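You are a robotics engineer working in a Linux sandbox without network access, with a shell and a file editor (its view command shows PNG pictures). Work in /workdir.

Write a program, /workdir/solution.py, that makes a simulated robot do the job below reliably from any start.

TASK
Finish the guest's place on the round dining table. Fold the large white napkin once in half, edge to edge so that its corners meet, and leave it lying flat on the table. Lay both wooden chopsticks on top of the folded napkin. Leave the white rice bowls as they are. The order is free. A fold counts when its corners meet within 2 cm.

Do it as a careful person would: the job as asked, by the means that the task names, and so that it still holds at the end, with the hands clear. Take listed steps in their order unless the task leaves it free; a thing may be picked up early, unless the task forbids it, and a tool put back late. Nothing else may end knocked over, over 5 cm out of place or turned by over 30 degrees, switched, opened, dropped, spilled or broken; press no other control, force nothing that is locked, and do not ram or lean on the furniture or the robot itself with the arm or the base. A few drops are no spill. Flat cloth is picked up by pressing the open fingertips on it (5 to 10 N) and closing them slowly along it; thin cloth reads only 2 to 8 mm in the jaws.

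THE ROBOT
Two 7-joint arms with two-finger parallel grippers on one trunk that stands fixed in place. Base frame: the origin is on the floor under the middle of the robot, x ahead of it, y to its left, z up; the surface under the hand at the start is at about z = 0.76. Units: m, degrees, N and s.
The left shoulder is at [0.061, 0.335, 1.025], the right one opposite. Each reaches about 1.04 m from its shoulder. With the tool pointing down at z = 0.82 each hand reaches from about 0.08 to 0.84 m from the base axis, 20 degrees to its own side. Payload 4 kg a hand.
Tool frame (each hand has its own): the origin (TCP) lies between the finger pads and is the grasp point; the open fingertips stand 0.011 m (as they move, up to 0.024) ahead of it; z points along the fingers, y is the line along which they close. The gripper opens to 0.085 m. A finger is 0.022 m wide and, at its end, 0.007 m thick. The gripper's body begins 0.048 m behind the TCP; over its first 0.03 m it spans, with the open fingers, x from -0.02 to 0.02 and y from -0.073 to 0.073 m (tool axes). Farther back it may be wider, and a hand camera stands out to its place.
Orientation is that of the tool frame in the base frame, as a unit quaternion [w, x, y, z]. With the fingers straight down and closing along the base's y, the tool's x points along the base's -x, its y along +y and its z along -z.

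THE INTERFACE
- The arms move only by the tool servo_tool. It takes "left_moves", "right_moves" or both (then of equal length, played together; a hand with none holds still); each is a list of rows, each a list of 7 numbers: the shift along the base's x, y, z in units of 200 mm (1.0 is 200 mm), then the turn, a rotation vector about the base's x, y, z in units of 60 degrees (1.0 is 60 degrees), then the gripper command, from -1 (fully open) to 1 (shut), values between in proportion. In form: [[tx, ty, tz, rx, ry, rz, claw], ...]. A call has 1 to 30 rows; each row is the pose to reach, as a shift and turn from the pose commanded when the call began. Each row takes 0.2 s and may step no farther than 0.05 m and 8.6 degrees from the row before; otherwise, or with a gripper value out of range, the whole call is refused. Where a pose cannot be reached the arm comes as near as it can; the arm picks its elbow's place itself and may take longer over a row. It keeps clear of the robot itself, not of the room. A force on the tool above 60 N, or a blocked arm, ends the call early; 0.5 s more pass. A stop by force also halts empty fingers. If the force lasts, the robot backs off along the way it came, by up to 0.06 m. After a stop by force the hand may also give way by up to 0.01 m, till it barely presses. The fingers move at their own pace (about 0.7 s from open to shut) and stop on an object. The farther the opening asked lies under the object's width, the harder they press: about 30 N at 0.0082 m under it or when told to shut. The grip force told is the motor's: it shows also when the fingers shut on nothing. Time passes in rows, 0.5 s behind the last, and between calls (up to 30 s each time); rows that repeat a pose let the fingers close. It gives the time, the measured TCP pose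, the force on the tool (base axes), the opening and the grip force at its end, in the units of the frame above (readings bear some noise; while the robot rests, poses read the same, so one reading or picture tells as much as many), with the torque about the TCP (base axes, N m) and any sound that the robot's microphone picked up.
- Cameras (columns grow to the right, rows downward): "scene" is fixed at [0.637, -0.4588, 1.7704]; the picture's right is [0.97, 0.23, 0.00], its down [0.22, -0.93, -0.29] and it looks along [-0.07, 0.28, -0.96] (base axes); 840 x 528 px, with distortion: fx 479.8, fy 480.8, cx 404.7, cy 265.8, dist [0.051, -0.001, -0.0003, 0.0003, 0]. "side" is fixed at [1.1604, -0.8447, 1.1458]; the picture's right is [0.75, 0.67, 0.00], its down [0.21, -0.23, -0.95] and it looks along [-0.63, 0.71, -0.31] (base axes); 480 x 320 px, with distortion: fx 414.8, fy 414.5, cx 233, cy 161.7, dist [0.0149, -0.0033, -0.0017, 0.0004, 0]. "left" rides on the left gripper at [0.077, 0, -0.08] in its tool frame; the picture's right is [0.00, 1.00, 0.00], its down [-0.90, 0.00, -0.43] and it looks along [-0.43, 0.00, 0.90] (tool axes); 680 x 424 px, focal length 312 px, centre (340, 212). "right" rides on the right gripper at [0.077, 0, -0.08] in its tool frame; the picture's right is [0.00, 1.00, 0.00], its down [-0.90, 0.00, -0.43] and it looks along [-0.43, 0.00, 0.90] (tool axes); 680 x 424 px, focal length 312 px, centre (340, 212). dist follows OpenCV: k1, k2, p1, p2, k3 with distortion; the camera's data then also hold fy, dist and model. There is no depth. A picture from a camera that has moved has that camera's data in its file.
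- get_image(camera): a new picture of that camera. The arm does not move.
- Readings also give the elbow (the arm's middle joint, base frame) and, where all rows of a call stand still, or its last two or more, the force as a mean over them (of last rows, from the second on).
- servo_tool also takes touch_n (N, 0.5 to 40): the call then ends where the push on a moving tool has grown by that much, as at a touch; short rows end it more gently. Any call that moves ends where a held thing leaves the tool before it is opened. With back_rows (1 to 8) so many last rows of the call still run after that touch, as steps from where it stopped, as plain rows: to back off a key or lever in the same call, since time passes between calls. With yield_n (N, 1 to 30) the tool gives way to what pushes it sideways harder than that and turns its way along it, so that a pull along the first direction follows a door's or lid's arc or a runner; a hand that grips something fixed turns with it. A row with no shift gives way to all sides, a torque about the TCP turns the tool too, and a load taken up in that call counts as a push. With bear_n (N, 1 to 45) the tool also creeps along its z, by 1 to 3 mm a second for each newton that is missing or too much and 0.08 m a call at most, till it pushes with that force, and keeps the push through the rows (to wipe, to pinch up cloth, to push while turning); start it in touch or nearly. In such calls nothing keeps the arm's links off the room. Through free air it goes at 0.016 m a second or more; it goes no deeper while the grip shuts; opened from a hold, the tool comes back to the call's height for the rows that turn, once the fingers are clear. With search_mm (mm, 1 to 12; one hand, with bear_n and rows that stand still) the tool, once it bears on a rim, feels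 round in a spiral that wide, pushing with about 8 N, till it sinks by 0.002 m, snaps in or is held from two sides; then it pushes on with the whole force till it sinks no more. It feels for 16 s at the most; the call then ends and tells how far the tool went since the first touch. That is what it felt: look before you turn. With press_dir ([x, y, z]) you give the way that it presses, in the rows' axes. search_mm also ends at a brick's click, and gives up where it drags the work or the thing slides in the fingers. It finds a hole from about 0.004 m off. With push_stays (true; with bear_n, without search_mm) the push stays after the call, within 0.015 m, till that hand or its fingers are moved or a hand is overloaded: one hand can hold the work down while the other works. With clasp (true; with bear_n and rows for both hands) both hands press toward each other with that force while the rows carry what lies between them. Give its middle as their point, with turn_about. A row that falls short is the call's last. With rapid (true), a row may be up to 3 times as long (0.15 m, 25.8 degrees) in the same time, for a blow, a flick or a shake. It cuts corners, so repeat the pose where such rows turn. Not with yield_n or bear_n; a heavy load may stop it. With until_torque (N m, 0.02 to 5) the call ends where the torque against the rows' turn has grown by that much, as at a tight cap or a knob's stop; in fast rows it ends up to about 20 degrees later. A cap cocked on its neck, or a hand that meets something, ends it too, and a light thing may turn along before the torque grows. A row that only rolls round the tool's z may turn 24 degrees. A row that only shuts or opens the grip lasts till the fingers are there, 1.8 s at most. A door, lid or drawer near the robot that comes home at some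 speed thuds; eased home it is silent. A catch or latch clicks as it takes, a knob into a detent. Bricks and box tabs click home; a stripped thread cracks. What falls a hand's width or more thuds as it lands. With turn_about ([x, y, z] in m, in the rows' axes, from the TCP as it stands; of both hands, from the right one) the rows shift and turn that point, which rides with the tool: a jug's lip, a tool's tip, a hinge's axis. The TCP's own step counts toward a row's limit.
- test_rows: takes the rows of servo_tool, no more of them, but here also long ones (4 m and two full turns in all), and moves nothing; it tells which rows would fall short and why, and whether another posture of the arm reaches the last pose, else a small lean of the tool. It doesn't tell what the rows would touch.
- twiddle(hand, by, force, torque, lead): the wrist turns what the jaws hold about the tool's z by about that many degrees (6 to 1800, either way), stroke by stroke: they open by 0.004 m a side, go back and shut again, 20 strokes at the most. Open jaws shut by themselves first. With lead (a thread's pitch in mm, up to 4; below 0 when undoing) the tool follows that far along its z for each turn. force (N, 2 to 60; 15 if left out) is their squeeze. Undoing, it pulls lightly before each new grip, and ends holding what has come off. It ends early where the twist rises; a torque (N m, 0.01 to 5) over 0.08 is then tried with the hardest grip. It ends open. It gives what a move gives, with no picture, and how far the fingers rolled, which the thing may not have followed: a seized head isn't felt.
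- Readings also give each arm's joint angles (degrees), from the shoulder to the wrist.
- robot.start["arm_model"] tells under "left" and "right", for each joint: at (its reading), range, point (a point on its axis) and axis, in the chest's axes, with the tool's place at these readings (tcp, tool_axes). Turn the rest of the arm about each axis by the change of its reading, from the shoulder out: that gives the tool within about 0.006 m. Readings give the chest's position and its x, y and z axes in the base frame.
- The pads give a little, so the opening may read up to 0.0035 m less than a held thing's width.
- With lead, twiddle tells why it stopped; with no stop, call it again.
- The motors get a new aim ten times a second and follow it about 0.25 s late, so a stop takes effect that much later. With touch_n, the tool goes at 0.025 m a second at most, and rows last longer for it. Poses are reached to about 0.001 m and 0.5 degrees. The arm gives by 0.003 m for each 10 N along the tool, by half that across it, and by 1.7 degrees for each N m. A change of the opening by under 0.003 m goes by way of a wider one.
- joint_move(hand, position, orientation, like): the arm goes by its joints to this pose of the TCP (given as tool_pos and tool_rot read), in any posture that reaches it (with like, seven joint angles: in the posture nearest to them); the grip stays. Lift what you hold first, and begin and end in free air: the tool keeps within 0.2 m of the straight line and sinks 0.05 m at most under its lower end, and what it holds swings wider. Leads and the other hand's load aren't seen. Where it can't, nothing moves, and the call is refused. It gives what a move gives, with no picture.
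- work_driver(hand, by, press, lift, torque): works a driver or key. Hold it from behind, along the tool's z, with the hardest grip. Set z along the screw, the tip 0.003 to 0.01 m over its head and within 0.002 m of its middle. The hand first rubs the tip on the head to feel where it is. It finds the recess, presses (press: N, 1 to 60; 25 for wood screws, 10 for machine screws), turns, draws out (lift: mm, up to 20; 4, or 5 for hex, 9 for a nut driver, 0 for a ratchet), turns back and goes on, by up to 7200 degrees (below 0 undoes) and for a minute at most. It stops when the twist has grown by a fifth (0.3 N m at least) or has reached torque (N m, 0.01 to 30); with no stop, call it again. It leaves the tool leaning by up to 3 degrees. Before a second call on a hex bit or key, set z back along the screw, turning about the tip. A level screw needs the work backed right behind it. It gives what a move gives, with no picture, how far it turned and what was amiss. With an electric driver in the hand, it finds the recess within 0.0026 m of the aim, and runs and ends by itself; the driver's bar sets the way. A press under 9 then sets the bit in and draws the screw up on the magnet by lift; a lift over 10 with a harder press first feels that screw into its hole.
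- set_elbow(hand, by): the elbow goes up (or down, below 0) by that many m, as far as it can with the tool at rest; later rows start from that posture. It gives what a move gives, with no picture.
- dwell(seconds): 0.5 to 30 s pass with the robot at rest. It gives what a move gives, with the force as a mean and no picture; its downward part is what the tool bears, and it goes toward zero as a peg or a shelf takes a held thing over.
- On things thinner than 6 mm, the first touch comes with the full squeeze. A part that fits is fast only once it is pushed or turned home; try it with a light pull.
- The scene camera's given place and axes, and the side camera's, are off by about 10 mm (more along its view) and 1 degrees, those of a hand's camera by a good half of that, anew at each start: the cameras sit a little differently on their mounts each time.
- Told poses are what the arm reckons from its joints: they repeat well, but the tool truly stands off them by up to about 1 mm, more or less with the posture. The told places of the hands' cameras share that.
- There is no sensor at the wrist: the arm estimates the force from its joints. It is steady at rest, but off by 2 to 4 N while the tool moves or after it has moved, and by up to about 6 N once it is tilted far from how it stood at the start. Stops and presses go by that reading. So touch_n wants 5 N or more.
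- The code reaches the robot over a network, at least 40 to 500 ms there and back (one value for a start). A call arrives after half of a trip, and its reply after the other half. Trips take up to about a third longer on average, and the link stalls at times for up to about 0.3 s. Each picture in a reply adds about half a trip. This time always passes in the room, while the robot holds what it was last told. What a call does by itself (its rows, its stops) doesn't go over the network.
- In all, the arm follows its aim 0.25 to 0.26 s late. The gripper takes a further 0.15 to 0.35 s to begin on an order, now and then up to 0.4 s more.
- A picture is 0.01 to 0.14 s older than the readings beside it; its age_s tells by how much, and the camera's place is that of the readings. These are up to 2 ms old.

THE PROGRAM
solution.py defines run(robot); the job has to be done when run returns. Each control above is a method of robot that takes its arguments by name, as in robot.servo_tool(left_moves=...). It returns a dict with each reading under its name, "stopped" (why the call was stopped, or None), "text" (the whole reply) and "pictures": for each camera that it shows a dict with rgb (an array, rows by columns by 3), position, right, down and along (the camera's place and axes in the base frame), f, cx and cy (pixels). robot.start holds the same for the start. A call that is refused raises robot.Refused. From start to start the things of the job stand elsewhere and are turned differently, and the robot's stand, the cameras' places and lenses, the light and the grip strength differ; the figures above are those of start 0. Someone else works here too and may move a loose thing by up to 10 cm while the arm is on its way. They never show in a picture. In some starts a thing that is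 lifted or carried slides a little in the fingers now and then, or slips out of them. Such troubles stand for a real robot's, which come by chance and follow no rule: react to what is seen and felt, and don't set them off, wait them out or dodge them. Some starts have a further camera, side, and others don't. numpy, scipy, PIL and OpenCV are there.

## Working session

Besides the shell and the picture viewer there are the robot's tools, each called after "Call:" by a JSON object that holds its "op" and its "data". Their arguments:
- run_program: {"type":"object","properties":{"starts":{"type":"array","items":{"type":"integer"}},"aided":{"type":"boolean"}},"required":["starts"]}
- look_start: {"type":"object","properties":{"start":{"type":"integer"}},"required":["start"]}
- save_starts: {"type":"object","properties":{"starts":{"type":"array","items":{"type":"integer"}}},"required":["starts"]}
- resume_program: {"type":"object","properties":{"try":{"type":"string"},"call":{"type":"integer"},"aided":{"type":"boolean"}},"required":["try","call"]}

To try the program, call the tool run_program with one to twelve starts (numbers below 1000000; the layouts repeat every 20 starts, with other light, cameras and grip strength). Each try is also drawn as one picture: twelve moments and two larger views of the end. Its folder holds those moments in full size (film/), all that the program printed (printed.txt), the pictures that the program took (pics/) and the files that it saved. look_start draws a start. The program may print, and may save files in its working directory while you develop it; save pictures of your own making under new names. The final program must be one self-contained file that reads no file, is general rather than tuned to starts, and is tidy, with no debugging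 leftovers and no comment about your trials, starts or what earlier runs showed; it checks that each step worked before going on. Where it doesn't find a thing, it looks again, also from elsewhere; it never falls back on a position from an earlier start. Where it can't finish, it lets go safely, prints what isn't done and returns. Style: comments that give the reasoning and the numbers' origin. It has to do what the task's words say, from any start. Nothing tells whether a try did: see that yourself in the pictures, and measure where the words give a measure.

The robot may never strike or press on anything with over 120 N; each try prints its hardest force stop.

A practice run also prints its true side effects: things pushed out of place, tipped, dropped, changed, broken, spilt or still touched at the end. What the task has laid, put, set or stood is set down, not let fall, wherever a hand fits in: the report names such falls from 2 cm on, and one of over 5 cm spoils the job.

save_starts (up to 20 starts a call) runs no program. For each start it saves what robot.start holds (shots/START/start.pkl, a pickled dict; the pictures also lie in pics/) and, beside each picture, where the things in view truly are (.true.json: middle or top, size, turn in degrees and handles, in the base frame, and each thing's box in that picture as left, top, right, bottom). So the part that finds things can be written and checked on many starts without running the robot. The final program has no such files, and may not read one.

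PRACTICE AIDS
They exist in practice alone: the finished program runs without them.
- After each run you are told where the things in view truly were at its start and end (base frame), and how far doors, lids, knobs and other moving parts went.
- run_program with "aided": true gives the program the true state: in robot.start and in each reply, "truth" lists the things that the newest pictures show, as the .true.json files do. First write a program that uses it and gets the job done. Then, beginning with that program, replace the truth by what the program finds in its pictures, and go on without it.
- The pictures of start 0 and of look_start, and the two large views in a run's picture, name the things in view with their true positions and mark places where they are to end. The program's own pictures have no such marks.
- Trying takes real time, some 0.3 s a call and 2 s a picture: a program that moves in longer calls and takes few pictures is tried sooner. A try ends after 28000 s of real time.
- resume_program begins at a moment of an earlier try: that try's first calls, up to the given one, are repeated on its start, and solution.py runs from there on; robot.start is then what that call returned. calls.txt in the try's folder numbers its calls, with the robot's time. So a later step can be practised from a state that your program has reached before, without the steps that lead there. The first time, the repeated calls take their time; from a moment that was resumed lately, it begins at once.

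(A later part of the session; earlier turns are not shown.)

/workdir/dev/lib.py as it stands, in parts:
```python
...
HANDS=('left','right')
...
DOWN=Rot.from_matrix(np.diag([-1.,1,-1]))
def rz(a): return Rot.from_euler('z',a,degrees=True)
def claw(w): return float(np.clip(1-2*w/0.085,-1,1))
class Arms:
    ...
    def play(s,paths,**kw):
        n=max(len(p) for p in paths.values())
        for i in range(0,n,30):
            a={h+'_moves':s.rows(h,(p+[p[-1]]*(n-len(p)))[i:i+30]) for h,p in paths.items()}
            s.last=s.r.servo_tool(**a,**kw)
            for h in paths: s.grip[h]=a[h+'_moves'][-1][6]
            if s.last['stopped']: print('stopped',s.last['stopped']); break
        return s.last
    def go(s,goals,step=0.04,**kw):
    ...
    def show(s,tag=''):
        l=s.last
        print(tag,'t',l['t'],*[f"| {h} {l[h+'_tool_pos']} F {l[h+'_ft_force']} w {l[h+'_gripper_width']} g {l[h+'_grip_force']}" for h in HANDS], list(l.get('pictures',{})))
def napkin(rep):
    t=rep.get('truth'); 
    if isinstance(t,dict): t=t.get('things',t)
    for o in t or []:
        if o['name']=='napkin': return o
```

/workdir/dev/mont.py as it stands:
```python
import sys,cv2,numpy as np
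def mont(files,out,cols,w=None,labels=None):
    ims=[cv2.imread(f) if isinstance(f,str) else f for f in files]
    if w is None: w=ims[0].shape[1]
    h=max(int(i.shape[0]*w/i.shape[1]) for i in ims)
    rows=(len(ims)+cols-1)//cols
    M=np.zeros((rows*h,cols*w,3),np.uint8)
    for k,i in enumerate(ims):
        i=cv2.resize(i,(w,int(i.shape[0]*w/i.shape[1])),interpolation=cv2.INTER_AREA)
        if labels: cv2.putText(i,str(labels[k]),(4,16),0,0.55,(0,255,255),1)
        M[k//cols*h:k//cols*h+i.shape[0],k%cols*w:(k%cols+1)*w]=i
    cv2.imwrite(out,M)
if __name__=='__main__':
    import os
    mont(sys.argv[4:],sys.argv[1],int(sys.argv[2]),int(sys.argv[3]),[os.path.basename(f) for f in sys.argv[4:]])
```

View /workdir/runs/002_start0/film.png

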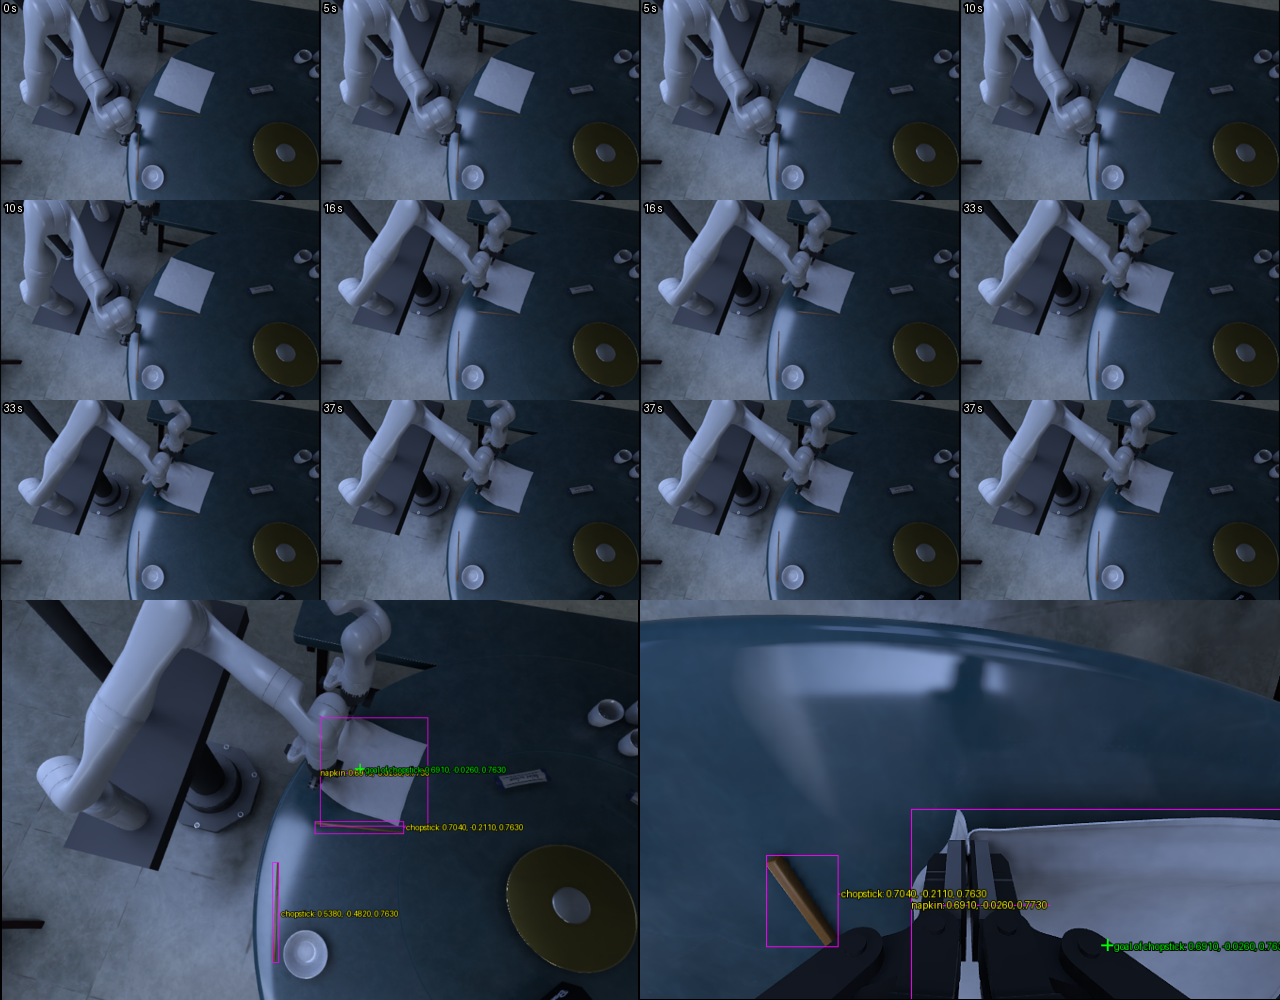

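```bash
cd /workdir; P=runs/002_start0/pics; python3 dev/mont.py dev/m1.png 3 640 $P/056_left.png $P/057_right.png $P/058_side.png $P/061_left.png $P/062_right.png $P/063_side.png $P/065_left.png $P/066_right.png $P/067_side.png
```

```text
(no output)
```

View /workdir/dev/m1.png

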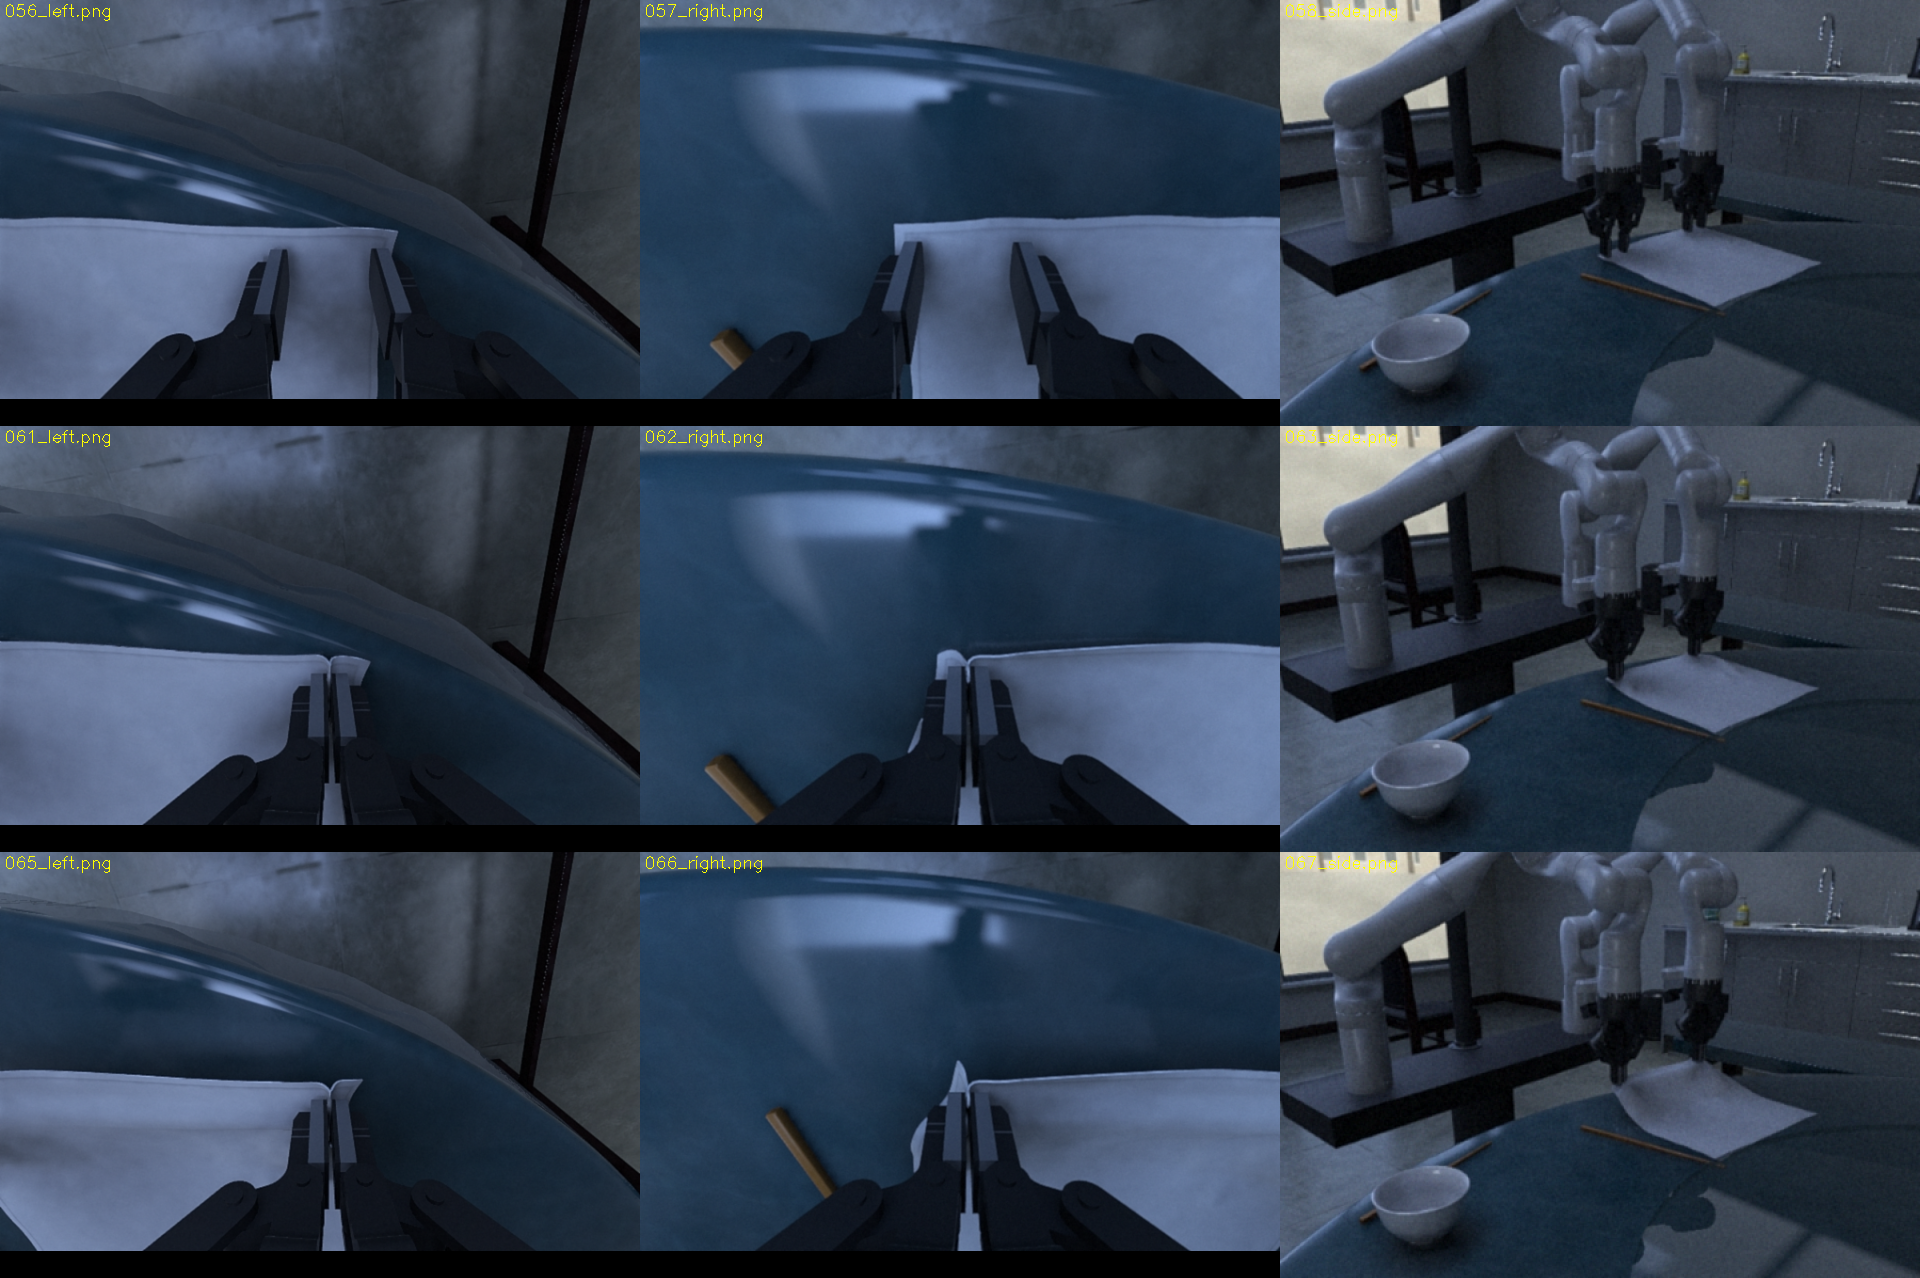

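```bash
cd /workdir; cat > dev/e2.py <<'E'
def run(robot):
    A=Arms(robot)
    fr,fl,nl,nr=np.array([[0.815, -0.18, 0.761], [0.858, 0.09, 0.761], [0.581, 0.131, 0.763], [0.536, -0.138, 0.761]])
    u=(fr-nr); u/=np.linalg.norm(u); v=np.array([-u[1],u[0],0])
    yaw=np.degrees(np.arctan2(u[1],u[0]))
    R=rz(yaw)*DOWN
    P0={'left':nl+0.016*u-0.028*v,'right':nr+0.016*u+0.028*v}
    P1={'left':fl-0.010*u-0.028*v,'right':fr-0.010*u+0.028*v}
    def pose(h,s,z,tilt):
        r=Rot.from_rotvec(v*np.radians(tilt))*R
        tip=P0[h]+(P1[h]-P0[h])*s; tip[2]=0.761+z
        return tip-0.024*r.apply([0,0,1]),r,None
    def pics():
        for cam in ('left','right','side'): r=robot.get_image(camera=cam)
        print(napkin(r))
    for s,z,t in ((0.25,0.09,0),(0.5,0.115,-5)):
        A.go({h:pose(h,s,z,t) for h in HANDS},step=0.012); A.show('mid')
    pics()
    for s,z,t in ((0.75,0.085,-15),(0.92,0.04,-20),(1,0.015,-20)):
        A.go({h:pose(h,s,z,t) for h in HANDS},step=0.012); A.show('mid')
    pics()
    A.go({h:(*A.pose(h),claw(0.035)) for h in HANDS}); A.show('open')
    pics()
    A.go({h:pose(h,1,0.08,-20) for h in HANDS},step=0.012); A.show('up')
    pics()
    A.go({'left':([0.6,0.15,1.0],R,-1),'right':([0.62,-0.2,1.0],R,-1)})
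    pics(); robot.get_image(camera='scene')
E
cat dev/lib.py dev/e2.py > solution.py
```

```text
(no output)
```

Call:
{"op": "resume_program", "data": {"try": "002_start0", "call": 64, "aided": true}}

```text
start 0: the program ran to its end; ended at 58 s after 24 calls; force stops 0; side effects: none; picture: runs/003_start0/film.png
truly, at the start (base frame, m): napkin middle [0.695, -0.024, 0.76], its own corners [[0.858, 0.09, 0.761], [0.581, 0.131, 0.763], [0.536, -0.138, 0.761], [0.815, -0.18, 0.761]], 96% lying open; dining table top [0.72, -0.1, 0.76], turned 180.0 degrees; chopstick middle [0.538, -0.482, 0.763], turned 104.0 degrees; chopstick middle [0.704, -0.211, 0.763], turned 8.0 degrees; rice bowl middle [0.64, -0.56, 0.789], turned 180.0 degrees
truly, at the end (base frame, m): napkin middle [0.789, -0.039, 0.763], its own corners [[0.853, 0.09, 0.761], [0.82, 0.082, 0.762], [0.776, -0.165, 0.762], [0.812, -0.178, 0.761]], 43% lying open; dining table top [0.72, -0.1, 0.76], turned 180.0 degrees; chopstick middle [0.538, -0.482, 0.763], turned 104.0 degrees; chopstick middle [0.704, -0.211, 0.763], turned 8.0 degrees; rice bowl middle [0.64, -0.56, 0.789], turned 180.0 degrees
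-3.3, -2.5, -0.4] w 0.002 g 15.9 | right [0.6193, -0.1208, 0.875] F [-0.4, 4.4, 0.1] w 0.002 g 29.3 []
mid t 40.8 | left [0.7164, 0.0814, 0.9] F [-1.4, -2.3, 0.4] w 0.002 g 16.6 | right [0.68, -0.1312, 0.9007] F [-1.4, 6.6, -0.8] w 0.002 g 29.7 []
{'name': 'napkin', 'centre': [0.736, -0.032, 0.802], 'corners': [[0.812, -0.178, 0.761], [0.853, 0.09, 0.761], [0.71, 0.099, 0.864], [0.681, -0.167, 0.778]], 'top_z': 0.885, 'own_corners': [[0.853, 0.09, 0.761], [0.71, 0.099, 0.864], [0.668, -0.136, 0.86], [0.812, -0.178, 0.761]], 'lies_open': 0.5}
mid t 43.7 | left [0.7743, 0.0733, 0.8693] F [-1.3, -1.8, 0.3] w 0.002 g 16.0 | right [0.7397, -0.1397, 0.8692] F [0.6, 5.7, -0.2] w 0.002 g 29.4 []
mid t 45.6 | left [0.8156, 0.0667, 0.824] F [-2.4, -3.5, -0.8] w 0.002 g 16.2 | right [0.7816, -0.1462, 0.8239] F [-1.1, 7.4, 1.3] w 0.002 g 29.2 []
mid t 46.7 | left [0.83, 0.0661, 0.8077] F [-1.7, -4.6, 0.2] w 0.002 g 15.9 | right [0.7909, -0.1461, 0.8107] F [-0.1, 5.4, -0.7] w 0.002 g 29.7 []
{'name': 'napkin', 'centre': [0.788, -0.039, 0.767], 'corners': [[0.812, -0.178, 0.761], [0.853, 0.09, 0.761], [0.748, 0.107, 0.765], [0.704, -0.168, 0.766]], 'top_z': 0.8, 'own_corners': [[0.853, 0.09, 0.761], [0.832, 0.084, 0.773], [0.789, -0.153, 0.769], [0.812, -0.178, 0.761]], 'lies_open': 0.4}
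open t 50.3 | left [0.8295, 0.0647, 0.8072] F [-2.4, 1.8, -0.8] w 0.0348 g 0.0 | right [0.7911, -0.1446, 0.8111] F [-0.6, 1.5, -1.0] w 0.0348 g 0.1 []
{'name': 'napkin', 'centre': [0.789, -0.039, 0.763], 'corners': [[0.819, -0.18, 0.767], [0.853, 0.09, 0.761], [0.747, 0.107, 0.764], [0.704, -0.168, 0.766]], 'top_z': 0.779, 'own_corners': [[0.853, 0.09, 0.761], [0.82, 0.082, 0.762], [0.776, -0.165, 0.762], [0.812, -0.178, 0.761]], 'lies_open': 0.43}
up t 52.9 | left [0.8326, 0.0712, 0.8178] F [1.1, 2.7, -0.1] w 0.0348 g 0.0 | right [0.7909, -0.1448, 0.8101] F [-0.4, 1.4, -0.3] w 0.0348 g 0.1 []
{'name': 'napkin', 'centre': [0.789, -0.039, 0.763], 'corners': [[0.819, -0.18, 0.767], [0.853, 0.09, 0.761], [0.747, 0.107, 0.764], [0.704, -0.168, 0.766]], 'top_z': 0.779, 'own_corners': [[0.853, 0.09, 0.761], [0.82, 0.082, 0.762], [0.776, -0.165, 0.762], [0.812, -0.178, 0.761]], 'lies_open': 0.43}
{'name': 'napkin', 'centre': [0.789, -0.039, 0.763], 'corners': [[0.819, -0.18, 0.767], [0.853, 0.09, 0.761], [0.747, 0.107, 0.764], [0.704, -0.168, 0.766]], 'top_z': 0.779, 'own_corners': [[0.853, 0.09, 0.761], [0.82, 0.082, 0.762], [0.776, -0.165, 0.762], [0.812, -0.178, 0.761]], 'lies_open': 0.43}
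```

```bash
cd /workdir; ls runs; D=$(ls -d runs/* | tail -1); ls $D/pics/*.png;  python3 dev/mont.py dev/m1.png 3 640 $(ls $D/pics/*.png | tail -16)
```

```text
002_start0
003_start0
runs/003_start0/pics/069_scene.png
runs/003_start0/pics/072_left.png
runs/003_start0/pics/073_right.png
runs/003_start0/pics/074_side.png
runs/003_start0/pics/079_left.png
runs/003_start0/pics/080_right.png
runs/003_start0/pics/081_side.png
runs/003_start0/pics/084_left.png
runs/003_start0/pics/085_right.png
runs/003_start0/pics/086_side.png
runs/003_start0/pics/088_left.png
runs/003_start0/pics/089_right.png
runs/003_start0/pics/090_side.png
runs/003_start0/pics/093_left.png
runs/003_start0/pics/094_right.png
runs/003_start0/pics/095_side.png
runs/003_start0/pics/096_scene.png
```

View /workdir/dev/m1.png

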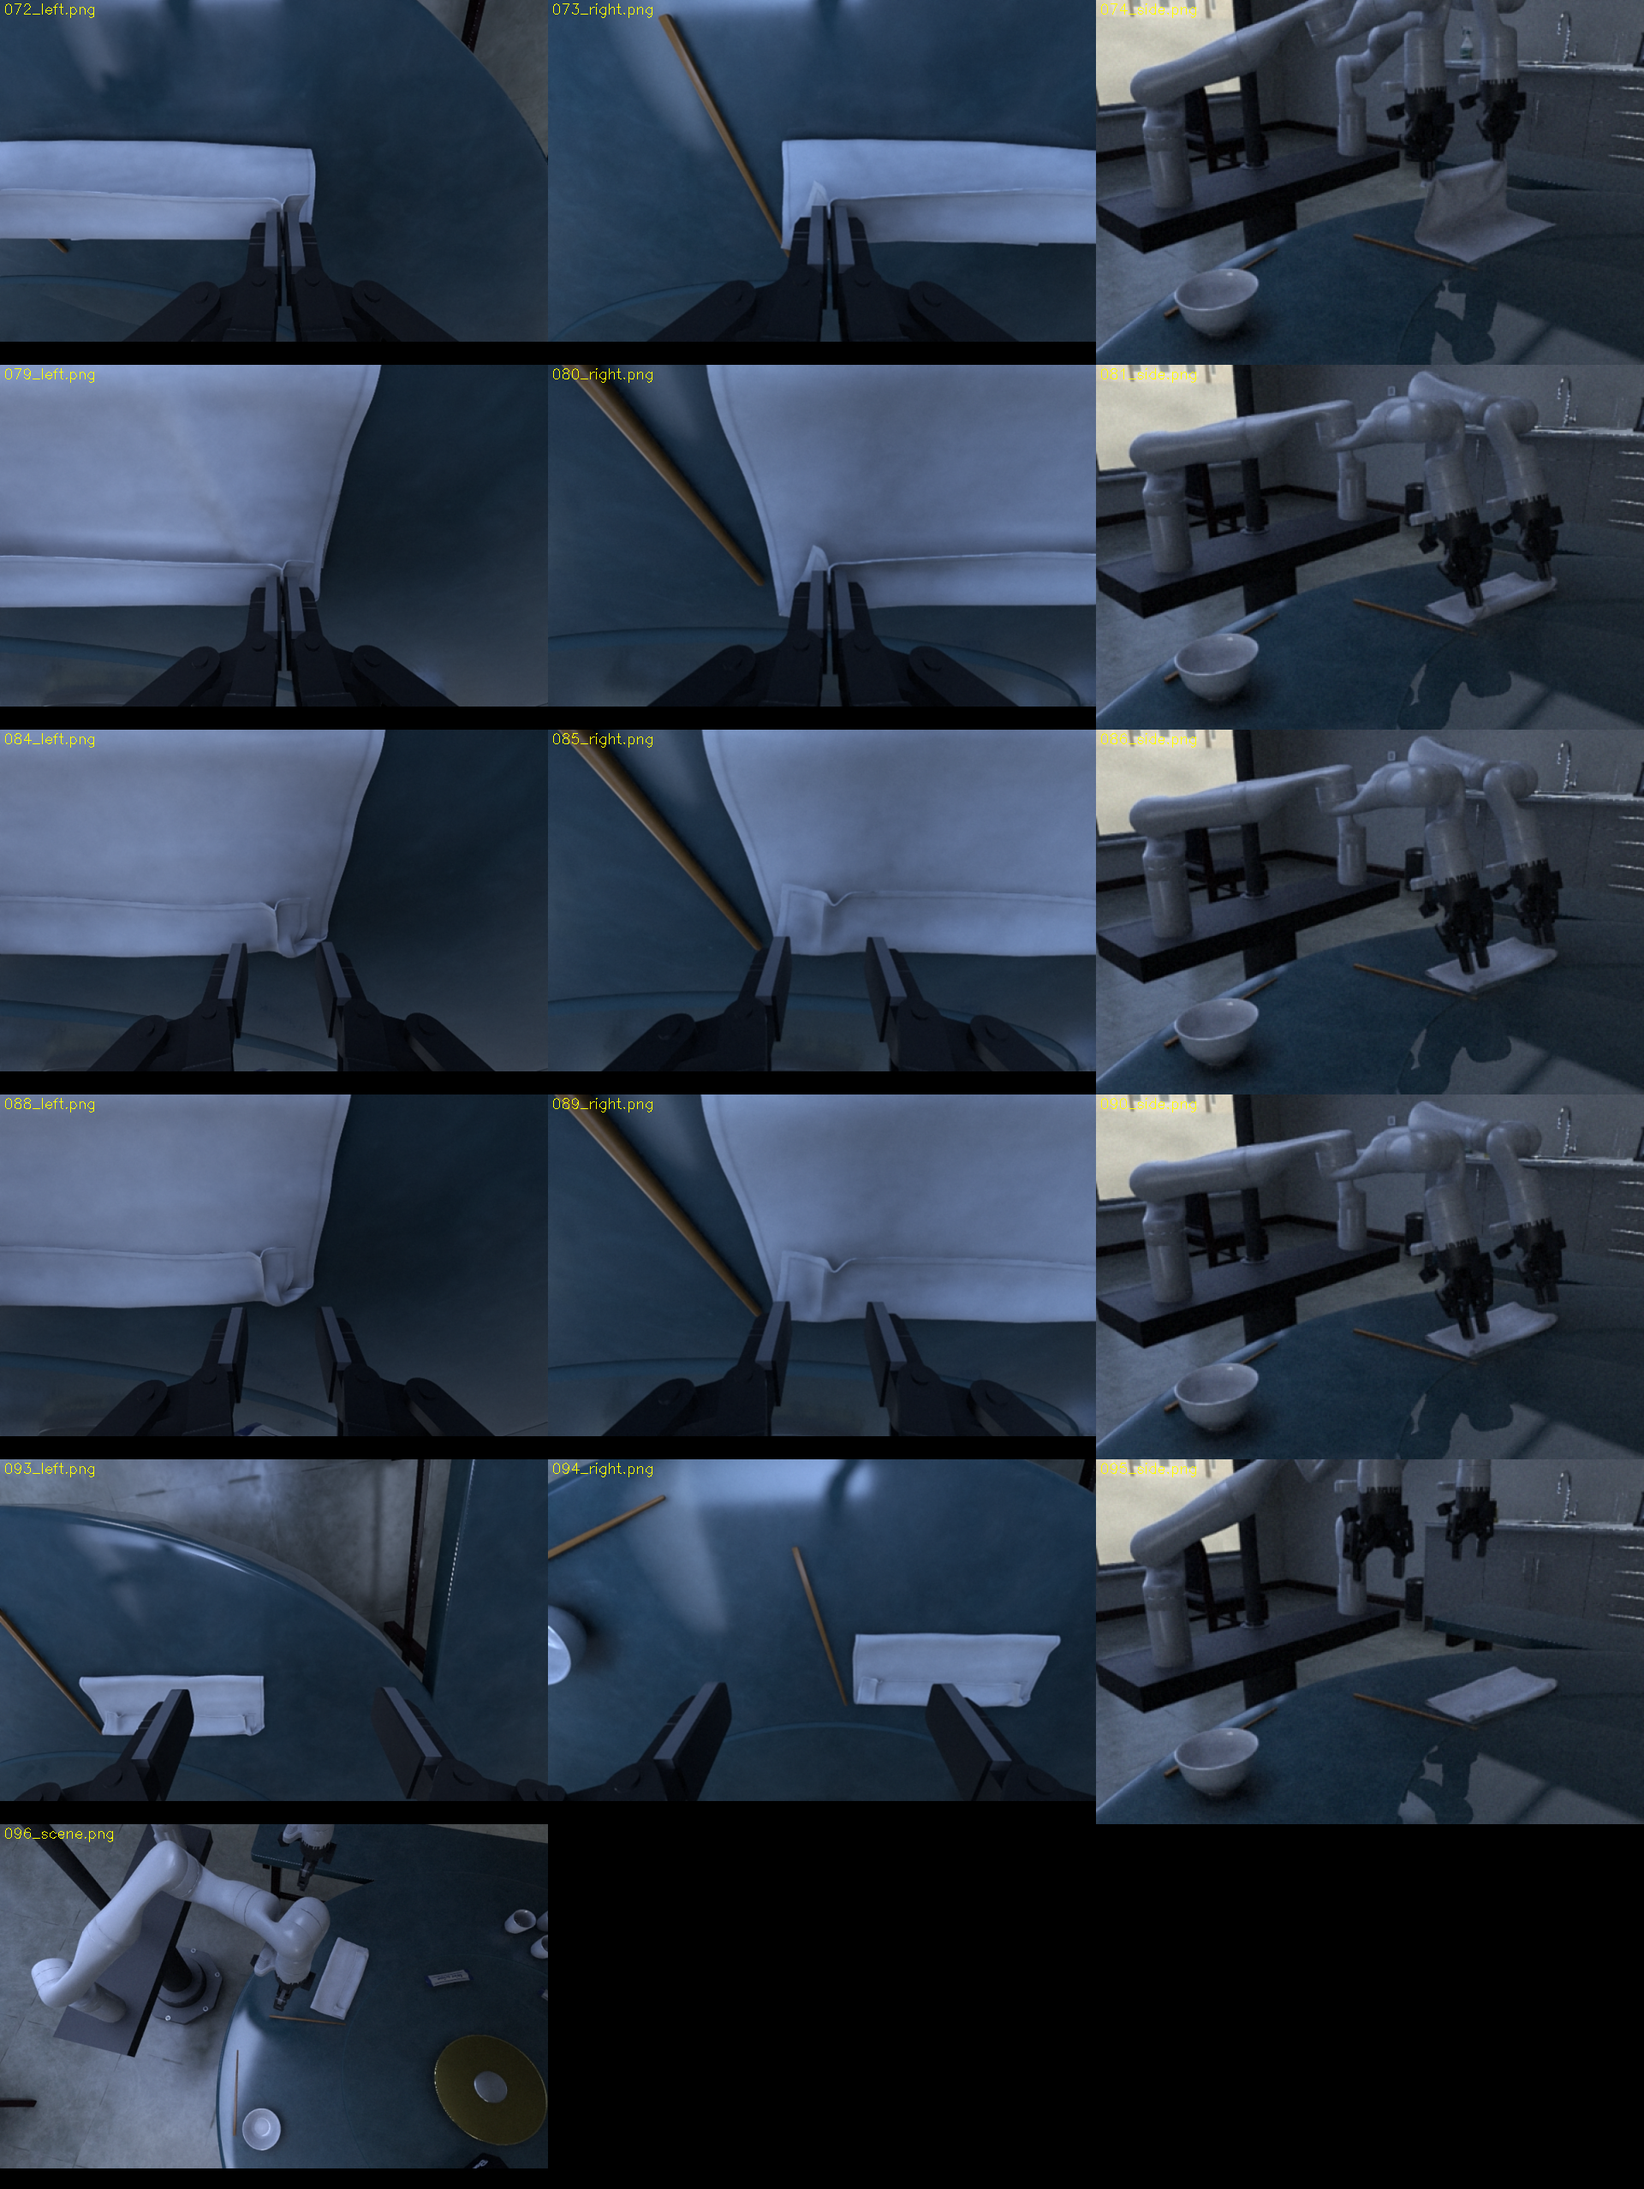

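```bash
cd /workdir; cat runs/003_start0/calls.txt | tail -26 | head -30; python3 - <<'E'
import pickle,numpy as np
for s in range(20):
    d=pickle.load(open(f'/workdir/shots/{s}/start.pkl','rb'))
    p=d['pictures']
    print(s,d['left_joint angles'],d['right_joint angles'],d['left_tool_rot'],[ (k,p[k]['f'],p[k]['rgb'].shape[:2], p[k].get('dist') is not None) for k in ('left','right')])
    from scipy.spatial.transform import Rotation as R
    for h in ('left','right'):
        q=d[h+'_tool_rot']; r=R.from_quat([*q[1:],q[0]])
        print('     ',np.round(r.inv().apply(p[h]['position']-d[h+'_tool_pos']),4),np.round(r.inv().apply(p[h]['along']),3),end='')
    print()
E
```

```text
63 36.4 s get_image
64 36.7 s get_image
65 38.8 s servo_tool
66 40.8 s servo_tool
67 41.0 s get_image
68 41.3 s get_image
69 41.6 s get_image
70 43.7 s servo_tool
71 45.6 s servo_tool
72 46.7 s servo_tool
73 47.0 s get_image
74 47.3 s get_image
75 47.6 s get_image
76 50.3 s servo_tool
77 50.5 s get_image
78 50.8 s get_image
79 51.1 s get_image
80 52.9 s servo_tool
81 53.2 s get_image
82 53.5 s get_image
83 53.9 s get_image
84 56.5 s servo_tool
85 56.7 s get_image
86 57.0 s get_image
87 57.4 s get_image
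88 57.7 s get_image
0 [15.7, 21.7, -22.4, 80.0, 8.2, 79.9, 142.2] [38.2, 36.5, 75.5, 94.1, -36.0, 78.0, -137.5] [0.0, 0.003, 1.0, 0.0] [('left', 311.6, (424, 680), False), ('right', 311.6, (424, 680), False)]
      [ 0.0769  0.0004 -0.0805] [-0.432  0.     0.902]      [ 0.0767 -0.0004 -0.0802] [-0.431 -0.001  0.902]
1 [-5.1, 30.2, -37.1, 83.9, 18.6, 72.1, 146.0] [-31.8, 36.9, -75.8, 86.3, 35.8, 84.5, 135.5] [0.0, 0.001, 1.0, 0.0] [('left', 311.6, (424, 680), False), ('right', 311.6, (424, 680), False)]
      [ 0.0768  0.     -0.0806] [-0.43   0.001  0.903]      [ 0.0765 -0.0006 -0.0799] [-0.429  0.001  0.903]
2 [-3.5, 27.7, -35.9, 76.0, 16.0, 81.3, 148.4] [-37.1, 34.8, -78.8, 85.9, 34.1, 87.0, 138.5] [0.0, 0.0, 1.0, 0.0] [('left', 311.6, (424, 680), False), ('right', 311.6, (424, 680), False)]
      [ 0.0772 -0.0002 -0.081 ] [-0.43   0.001  0.903]      [ 0.0773  0.0005 -0.0795] [-0.431  0.001  0.902]
3 [20.8, 28.2, -21.5, 83.5, 10.6, 70.3, 136.5] [44.2, 27.5, 71.1, 92.0, -26.4, 79.5, -150.1] [0.0, 0.0, 1.0, 0.0] [('left', 311.6, (424, 680), False), ('right', 311.6, (424, 680), False)]
      [ 0.0771 -0.0004 -0.0806] [-0.43  -0.001  0.903]      [ 0.0765  0.0006 -0.0796] [-0.429 -0.001  0.903]
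4 [22.6, 30.5, -19.7, 86.5, 10.9, 64.9, 135.7] [28.6, 27.8, 53.4, 95.0, -23.6, 69.2, -149.8] [0.0, 0.0, 1.0, 0.0] [('left', 311.6, (424, 680), False), ('right', 311.6, (424, 680), False)]
      [ 0.0766  0.0001 -0.081 ] [-0.43   0.     0.903]      [ 0.0776 -0.0002 -0.0798] [-0.431  0.     0.902]
5 [36.6, 29.1, -1.3, 79.0, 0.6, 72.0, 142.2] [30.3, 26.3, 52.9, 85.1, -21.1, 79.0, -156.1] [0.0, 0.0, 1.0, 0.0] [('left', 311.6, (424, 680), False), ('right', 311.6, (424, 680), False)]
      [ 0.0768  0.0004 -0.0807] [-0.429  0.     0.903]      [ 0.0769 -0.0006 -0.08  ] [-0.429  0.     0.903]
6 [4.3, 36.5, -35.9, 77.0, 21.5, 73.1, 139.1] [-25.3, 32.4, -62.7, 86.3, 29.1, 79.0, 140.6] [0.001, 0.001, 1.0, 0.0] [('left', 311.6, (424, 680), False), ('right', 311.6, (424, 680), False)]
      [ 0.0769  0.     -0.0806] [-0.428 -0.     0.904]      [ 0.0767 -0.0007 -0.0797] [-0.428 -0.     0.904]
7 [-9.2, 34.6, -45.1, 87.1, 25.6, 68.9, 139.9] [-28.2, 40.2, -60.2, 79.2, 34.7, 80.1, 148.4] [0.0, 0.0, 1.0, 0.001] [('left', 311.6, (424, 680), False), ('right', 311.6, (424, 680), False)]
      [ 0.0769 -0.0001 -0.0804] [-0.431 -0.     0.902]      [ 0.0774 -0.0004 -0.0796] [-0.43  -0.     0.903]
8 [7.7, 36.9, -31.7, 76.5, 19.4, 72.1, 139.8] [39.2, 39.4, 73.4, 93.5, -38.7, 76.8, -140.0] [-0.001, 0.001, 1.0, 0.001] [('left', 311.6, (424, 680), False), ('right', 311.6, (424, 680), False)]
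      [ 0.0766 -0.0004 -0.0807] [-0.43   0.     0.903]      [ 0.0774  0.     -0.0797] [-0.431 -0.     0.902]
9 [10.7, 36.4, -28.3, 73.8, 17.1, 73.8, 141.0] [35.5, 27.1, 76.2, 89.3, -26.5, 84.4, -138.1] [0.0, 0.0, 1.0, 0.0] [('left', 311.6, (424, 680), False), ('right', 311.6, (424, 680), False)]
      [ 0.0793 -0.0002 -0.0793] [-0.43   0.001  0.903]      [ 0.0774 -0.0004 -0.0797] [-0.428  0.001  0.904]
10 [1.7, 36.4, -36.6, 81.0, 22.1, 69.8, 139.4] [-33.7, 37.4, -77.5, 87.5, 36.5, 84.5, 135.2] [0.0, 0.0, 1.0, -0.001] [('left', 311.6, (424, 680), False), ('right', 311.6, (424, 680), False)]
      [ 0.0768 -0.0001 -0.0805] [-0.43   0.001  0.903]      [ 0.0772  0.0003 -0.0796] [-0.43   0.001  0.903]
11 [-1.2, 29.4, -34.6, 77.4, 16.5, 78.2, 146.7] [-24.6, 44.0, -60.0, 79.4, 37.9, 77.9, 144.0] [0.0, 0.001, 1.0, 0.0] [('left', 311.6, (424, 680), False), ('right', 311.6, (424, 680), False)]
      [ 0.0768  0.0002 -0.0806] [-0.43  -0.001  0.903]      [ 0.0771 -0.0006 -0.0798] [-0.43  -0.002  0.903]
12 [12.3, 37.4, -27.0, 73.9, 16.8, 72.6, 140.5] [30.4, 27.5, 52.5, 87.2, -22.2, 76.3, -155.6] [0.0, 0.0, 1.0, 0.0] [('left', 311.6, (424, 680), False), ('right', 311.6, (424, 680), False)]
      [ 0.0768  0.     -0.0808] [-0.43   0.     0.903]      [ 0.0768 -0.0009 -0.0797] [-0.431  0.     0.902]
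13 [20.1, 23.8, -19.6, 78.2, 7.9, 79.3, 140.4] [42.0, 26.4, 70.7, 91.3, -25.2, 80.2, -148.8] [0.0, 0.0, 1.0, 0.0] [('left', 311.6, (424, 680), False), ('right', 311.6, (424, 680), False)]
      [ 0.0773 -0.0004 -0.0806] [-0.431  0.     0.902]      [ 0.0764  0.0005 -0.0798] [-0.43   0.001  0.903]
14 [2.1, 31.3, -29.2, 83.5, 15.8, 69.3, 146.7] [-30.9, 39.7, -60.8, 81.6, 34.6, 78.7, 149.2] [0.0, 0.0, 1.0, 0.0] [('left', 311.6, (424, 680), False), ('right', 311.6, (424, 680), False)]
      [ 0.0772  0.0003 -0.081 ] [-0.43   0.001  0.903]      [ 0.0763  0.0004 -0.0797] [-0.431  0.001  0.902]
15 [20.3, 28.2, -21.6, 84.6, 10.7, 69.3, 136.7] [-41.0, 35.5, -82.7, 87.9, 35.3, 87.4, 138.3] [0.0, 0.001, 1.0, 0.0] [('left', 311.6, (424, 680), False), ('right', 311.6, (424, 680), False)]
      [ 0.0765  0.0002 -0.0806] [-0.431  0.     0.902]      [ 0.0771 -0.0009 -0.0799] [-0.43   0.     0.903]
16 [19.9, 23.6, -20.0, 76.8, 8.0, 81.0, 140.4] [-36.9, 38.7, -62.3, 86.7, 34.8, 75.8, 151.2] [0.0, 0.0, 1.0, 0.0] [('left', 311.6, (424, 680), False), ('right', 311.6, (424, 680), False)]
      [ 0.0764  0.0001 -0.0784] [-0.43  -0.001  0.903]      [ 0.0766  0.0001 -0.0798] [-0.429 -0.001  0.903]
17 [21.3, 29.1, -20.6, 85.8, 10.7, 67.0, 136.4] [15.0, 37.3, 51.7, 79.8, -29.3, 76.7, -142.5] [0.0, 0.0, 1.0, 0.0] [('left', 311.6, (424, 680), False), ('right', 311.6, (424, 680), False)]
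      [ 0.0769 -0.0002 -0.0803] [-0.431 -0.001  0.902]      [ 0.077   0.0005 -0.0798] [-0.431 -0.     0.902]
18 [8.5, 35.6, -27.0, 79.9, 16.5, 68.3, 142.8] [-33.2, 39.3, -64.2, 80.3, 35.2, 81.8, 149.5] [0.0, 0.0, 1.0, 0.0] [('left', 311.6, (424, 680), False), ('right', 311.6, (424, 680), False)]
      [ 0.0769  0.     -0.0804] [-0.43  -0.001  0.903]      [ 0.0771  0.0003 -0.0796] [-0.429 -0.001  0.903]
19 [9.3, 35.0, -28.6, 74.5, 16.6, 74.7, 142.4] [39.0, 40.0, 72.1, 93.6, -39.1, 75.7, -140.5] [-0.001, 0.002, 1.0, 0.002] [('left', 311.6, (424, 680), False), ('right', 311.6, (424, 680), False)]
      [ 0.077   0.0002 -0.0802] [-0.432 -0.001  0.902]      [ 0.0766 -0.0001 -0.0798] [-0.432 -0.002  0.902]
```

```bash
cd /workdir; cat > dev/kin.py <<'E'
class Kin:
    def __init__(s,start,h):
        m=start['arm_model'][h]
        s.at=np.radians(m['at']); s.lim=np.radians(m['range']); s.pt=np.array(m['point']); s.ax=np.array(m['axis'])
        s.ax/=np.linalg.norm(s.ax,axis=1)[:,None]
        s.tcp=np.array(m['tcp']); s.R=Rot.from_matrix(np.array(m['tool_axes']).T).as_matrix(); s.c=np.array(start['chest position'])
    def fk(s,q):
        R=np.eye(3); t=np.zeros(3); P=[];X=[]
        for p,a,d in zip(s.pt,s.ax,q-s.at):
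            P.append(R@p+t+s.c); X.append(R@a)
            M=Rot.from_rotvec(a*d).as_matrix(); t=t+R@(p-M@p); R=R@M
        return R@s.tcp+t+s.c,R@s.R,np.array(P),np.array(X)
    def ik(s,p,r,q):
        q=np.array(q,float); W=np.array([1,1,0.1,1,1,1,1.])
        for i in range(80):
            p0,R0,P,X=s.fk(q)
            e=np.r_[p-p0,0.3*(r*Rot.from_matrix(R0).inv()).as_rotvec()]
            if np.linalg.norm(e)<2e-4: break
            J=np.vstack([np.cross(X,p0-P).T,0.3*X.T])*W
            dq=W*(J.T@np.linalg.solve(J@J.T+1e-4*np.eye(6),e))
            q+=dq*min(1,0.3/np.abs(dq).max())
            q[3]=max(q[3],0.1)
        q=(q+np.pi)%(2*np.pi)-np.pi
        return q,np.linalg.norm(e)
    def natural(s,p,r):
        return s.ik(np.array(p),r,np.radians([0,45,0,80,0,55,0]))
def rot_quat(r):
    x,y,z,w=r.as_quat(); return [w,x,y,z]
def jmove(A,h,p,r):
    K=Kin(A.r.start,h); q,e=K.natural(p,r)
    A.last=A.r.joint_move(hand=h,position=list(map(float,p)),orientation=list(map(float,rot_quat(r))),like=np.degrees(q).tolist())
    print('jmove',h,np.round(np.degrees(q)),round(e,4),A.last[h+'_joint angles'],A.last['stopped'])
E
cat dev/lib.py dev/kin.py > /tmp/k.py; cat >> /tmp/k.py <<'E'
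d=pickle.load(open('/workdir/shots/0/start.pkl','rb'))
v=np.array([0.148,0.989,0])
for h,pts in (('left',[(0.59,0.115),(0.85,0.075)]),('right',[(0.55,-0.12),(0.815,-0.165)])):
    K=Kin(d,h)
    for p in pts:
        for yaw in (-8.5,81.5,171.5,-98.5):
            for tilt in (0,-10,-20,-30,-60):
                r=Rot.from_rotvec(v*np.radians(tilt))*rz(yaw)*DOWN
                q,e=K.natural(np.array([*p,0.765])-0.024*r.apply([0,0,1]),r)
                if yaw==81.5 or tilt==-30: print(h,p,yaw,tilt,np.round(np.degrees(q)),round(e,4))
E
python3 /tmp/k.py
```

```text
left (0.59, 0.115) -8.5 -30 [  27.   42.   -1.  114.  -69.  -11. -127.] 0.0001
left (0.59, 0.115) 81.5 0 [22. 50. -1. 78.  1. 52. 76.] 0.0
left (0.59, 0.115) 81.5 -10 [23. 45. -1. 91.  5. 34. 71.] 0.0001
left (0.59, 0.115) 81.5 -20 [ 25.  42.  -0. 103.  21.  17.  54.] 0.0002
left (0.59, 0.115) 81.5 -30 [ 29.  42.   2. 114. 114.   9. -41.] 0.0001
left (0.59, 0.115) 81.5 -60 [ 36.  59.   1. 132. 156.  70. -97.] 0.0
left (0.59, 0.115) 171.5 -30 [ 40.  42.  18. 114.  26.  -4. -47.] 0.0002
left (0.59, 0.115) -98.5 -30 [ 33.  42.   8. 114. -50.  -6. -59.] 0.0001
left (0.85, 0.075) -8.5 -30 [ 21.  66.   2.  50.   7.  34. 163.] 0.0
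left (0.85, 0.075) 81.5 0 [ 12.  51.  -8. 105. 177.  25. -98.] 0.3363
left (0.85, 0.075) 81.5 -10 [20. 53.  2. 79.  2. 16. 78.] 0.1893
left (0.85, 0.075) 81.5 -20 [19. 76. -0. 24.  5. 61. 78.] 0.0
left (0.85, 0.075) 81.5 -30 [20. 66. -1. 50. 11. 34. 71.] 0.0
left (0.85, 0.075) 81.5 -60 [ 23.  65.   1.  83. 155.  30. -76.] 0.0
left (0.85, 0.075) 171.5 -30 [ 20.  66.   0.  50.  10.  34. -18.] 0.0
left (0.85, 0.075) -98.5 -30 [  20.   66.    1.   50.    9.   34. -108.] 0.0
right (0.55, -0.12) -8.5 -30 [ 36.  41.   0. 116.  87.  20.  53.] 0.0001
right (0.55, -0.12) 81.5 0 [  23.   46.    1.   87.   -1.   47. -121.] 0.0
right (0.55, -0.12) 81.5 -10 [  27.   42.    1.   98.    9.   32. -133.] 0.0
right (0.55, -0.12) 81.5 -20 [  33.   40.    3.  107.   34.   20. -160.] 0.0
right (0.55, -0.12) 81.5 -30 [ 49.  42.  19. 116.  77.   9. 150.] 0.0001
right (0.55, -0.12) 81.5 -60 [ 43.  59. -10. 127. -57. -71. -91.] 0.0
right (0.55, -0.12) 171.5 -30 [  38.   41.    3.  116.   86.   18. -127.] 0.0
right (0.55, -0.12) -98.5 -30 [ 37.  41.   1. 116.  87.  20. -37.] 0.0
right (0.815, -0.165) -8.5 -30 [ 17.  60.  -1.  66.  28.  30. 133.] 0.0
right (0.815, -0.165) 81.5 0 [  12.   63.    0.   47.   -0.   60. -110.] 0.1081
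right (0.815, -0.165) 81.5 -10 [  14.   75.    1.   22.    3.   74. -113.] 0.0
right (0.815, -0.165) 81.5 -20 [  16.   64.    1.   49.   10.   48. -120.] 0.0001
right (0.815, -0.165) 81.5 -30 [  19.   60.    2.   66.   24.   29. -135.] 0.0001
right (0.815, -0.165) 81.5 -60 [ 20.  64.  -6.  91. -47. -43. -64.] 0.0
right (0.815, -0.165) 171.5 -30 [ 18.  60.   1.  66.  25.  30. -46.] 0.0001
right (0.815, -0.165) -98.5 -30 [18. 60. -0. 66. 27. 30. 43.] 0.0
```

```bash
cd /workdir; python3 - <<'E'
import pickle
T={}
for s in range(20):
    d=pickle.load(open(f'/workdir/shots/{s}/start.pkl','rb')); T[s]=d['left_tool_pos'][:2]+d['right_tool_pos'][:2]
open('dev/ident.py','w').write(f"_T={T}\ndef ident(robot):\n    x=np.r_[robot.start['left_tool_pos'][:2],robot.start['right_tool_pos'][:2]]\n    return min(_T,key=lambda k:np.linalg.norm(x-_T[k]))\n")
E
cat > dev/e3.py <<'E'
def run(robot):
    A=Arms(robot); k=ident(robot)
    fr,fl,nl,nr=np.array(napkin(robot.start)['corners'])
    u=(fr-nr); u/=np.linalg.norm(u); v=np.array([-u[1],u[0],0])
    yaw=np.degrees(np.arctan2(u[1],u[0]))
    R={'left':rz(yaw-90)*DOWN,'right':rz(yaw+90)*DOWN}
    # opening, middle of the jaws inside the edge
    W,D={0:({'left':0.02,'right':0.02},{'left':0.012,'right':0.008}),4:({'left':0.03,'right':0.02},{'left':0.002,'right':0.002})}[k]
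    P0={'left':nl+D['left']*u-0.014*v,'right':nr+D['right']*u+0.014*v}
    P1={'left':fl-0.008*u-0.014*v,'right':fr-0.008*u+0.014*v}
    def pose(h,s,z,tilt,g=None):
        r=Rot.from_rotvec(v*np.radians(tilt))*R[h]
        tip=P0[h]+(P1[h]-P0[h])*s; tip[2]=0.761+z
        return tip-0.024*r.apply([0,0,1]),r,g
    def pics(cams=HANDS):
        for cam in cams: r=robot.get_image(camera=cam)
        print(napkin(r))
    for h in HANDS: jmove(A,h,pose(h,0,0.15,0)[0],R[h])
    A.go({h:pose(h,0,0.005,0,claw(W[h])) for h in HANDS}); A.show('near')
    A.play({h:[(*A.pose(h),claw(W[h]))]*6 for h in HANDS},bear_n=7); A.show('press')
    pics()
    A.play({h:[(*A.pose(h),g) for g in list(np.linspace(claw(W[h]),1,6))[1:]+[1]] for h in HANDS},bear_n=7); A.show('pinch')
    pics()
    for s,z,t in ((0.25,0.10,0),(0.5,0.125,-10),(0.75,0.09,-22),(0.92,0.04,-25),(1,0.01,-25)):
        A.go({h:pose(h,s,z,t) for h in HANDS},step=0.02); A.show('mid')
    pics()
    A.go({h:(*A.pose(h),claw(0.02)) for h in HANDS}); A.show('open')
    pics()
    A.go({h:pose(h,1,0.08,-30) for h in HANDS},step=0.02); A.show('up')
    pics(HANDS+('side',))
E
cat dev/lib.py dev/kin.py dev/ident.py dev/e3.py > solution.py
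```

```text
(no output)
```

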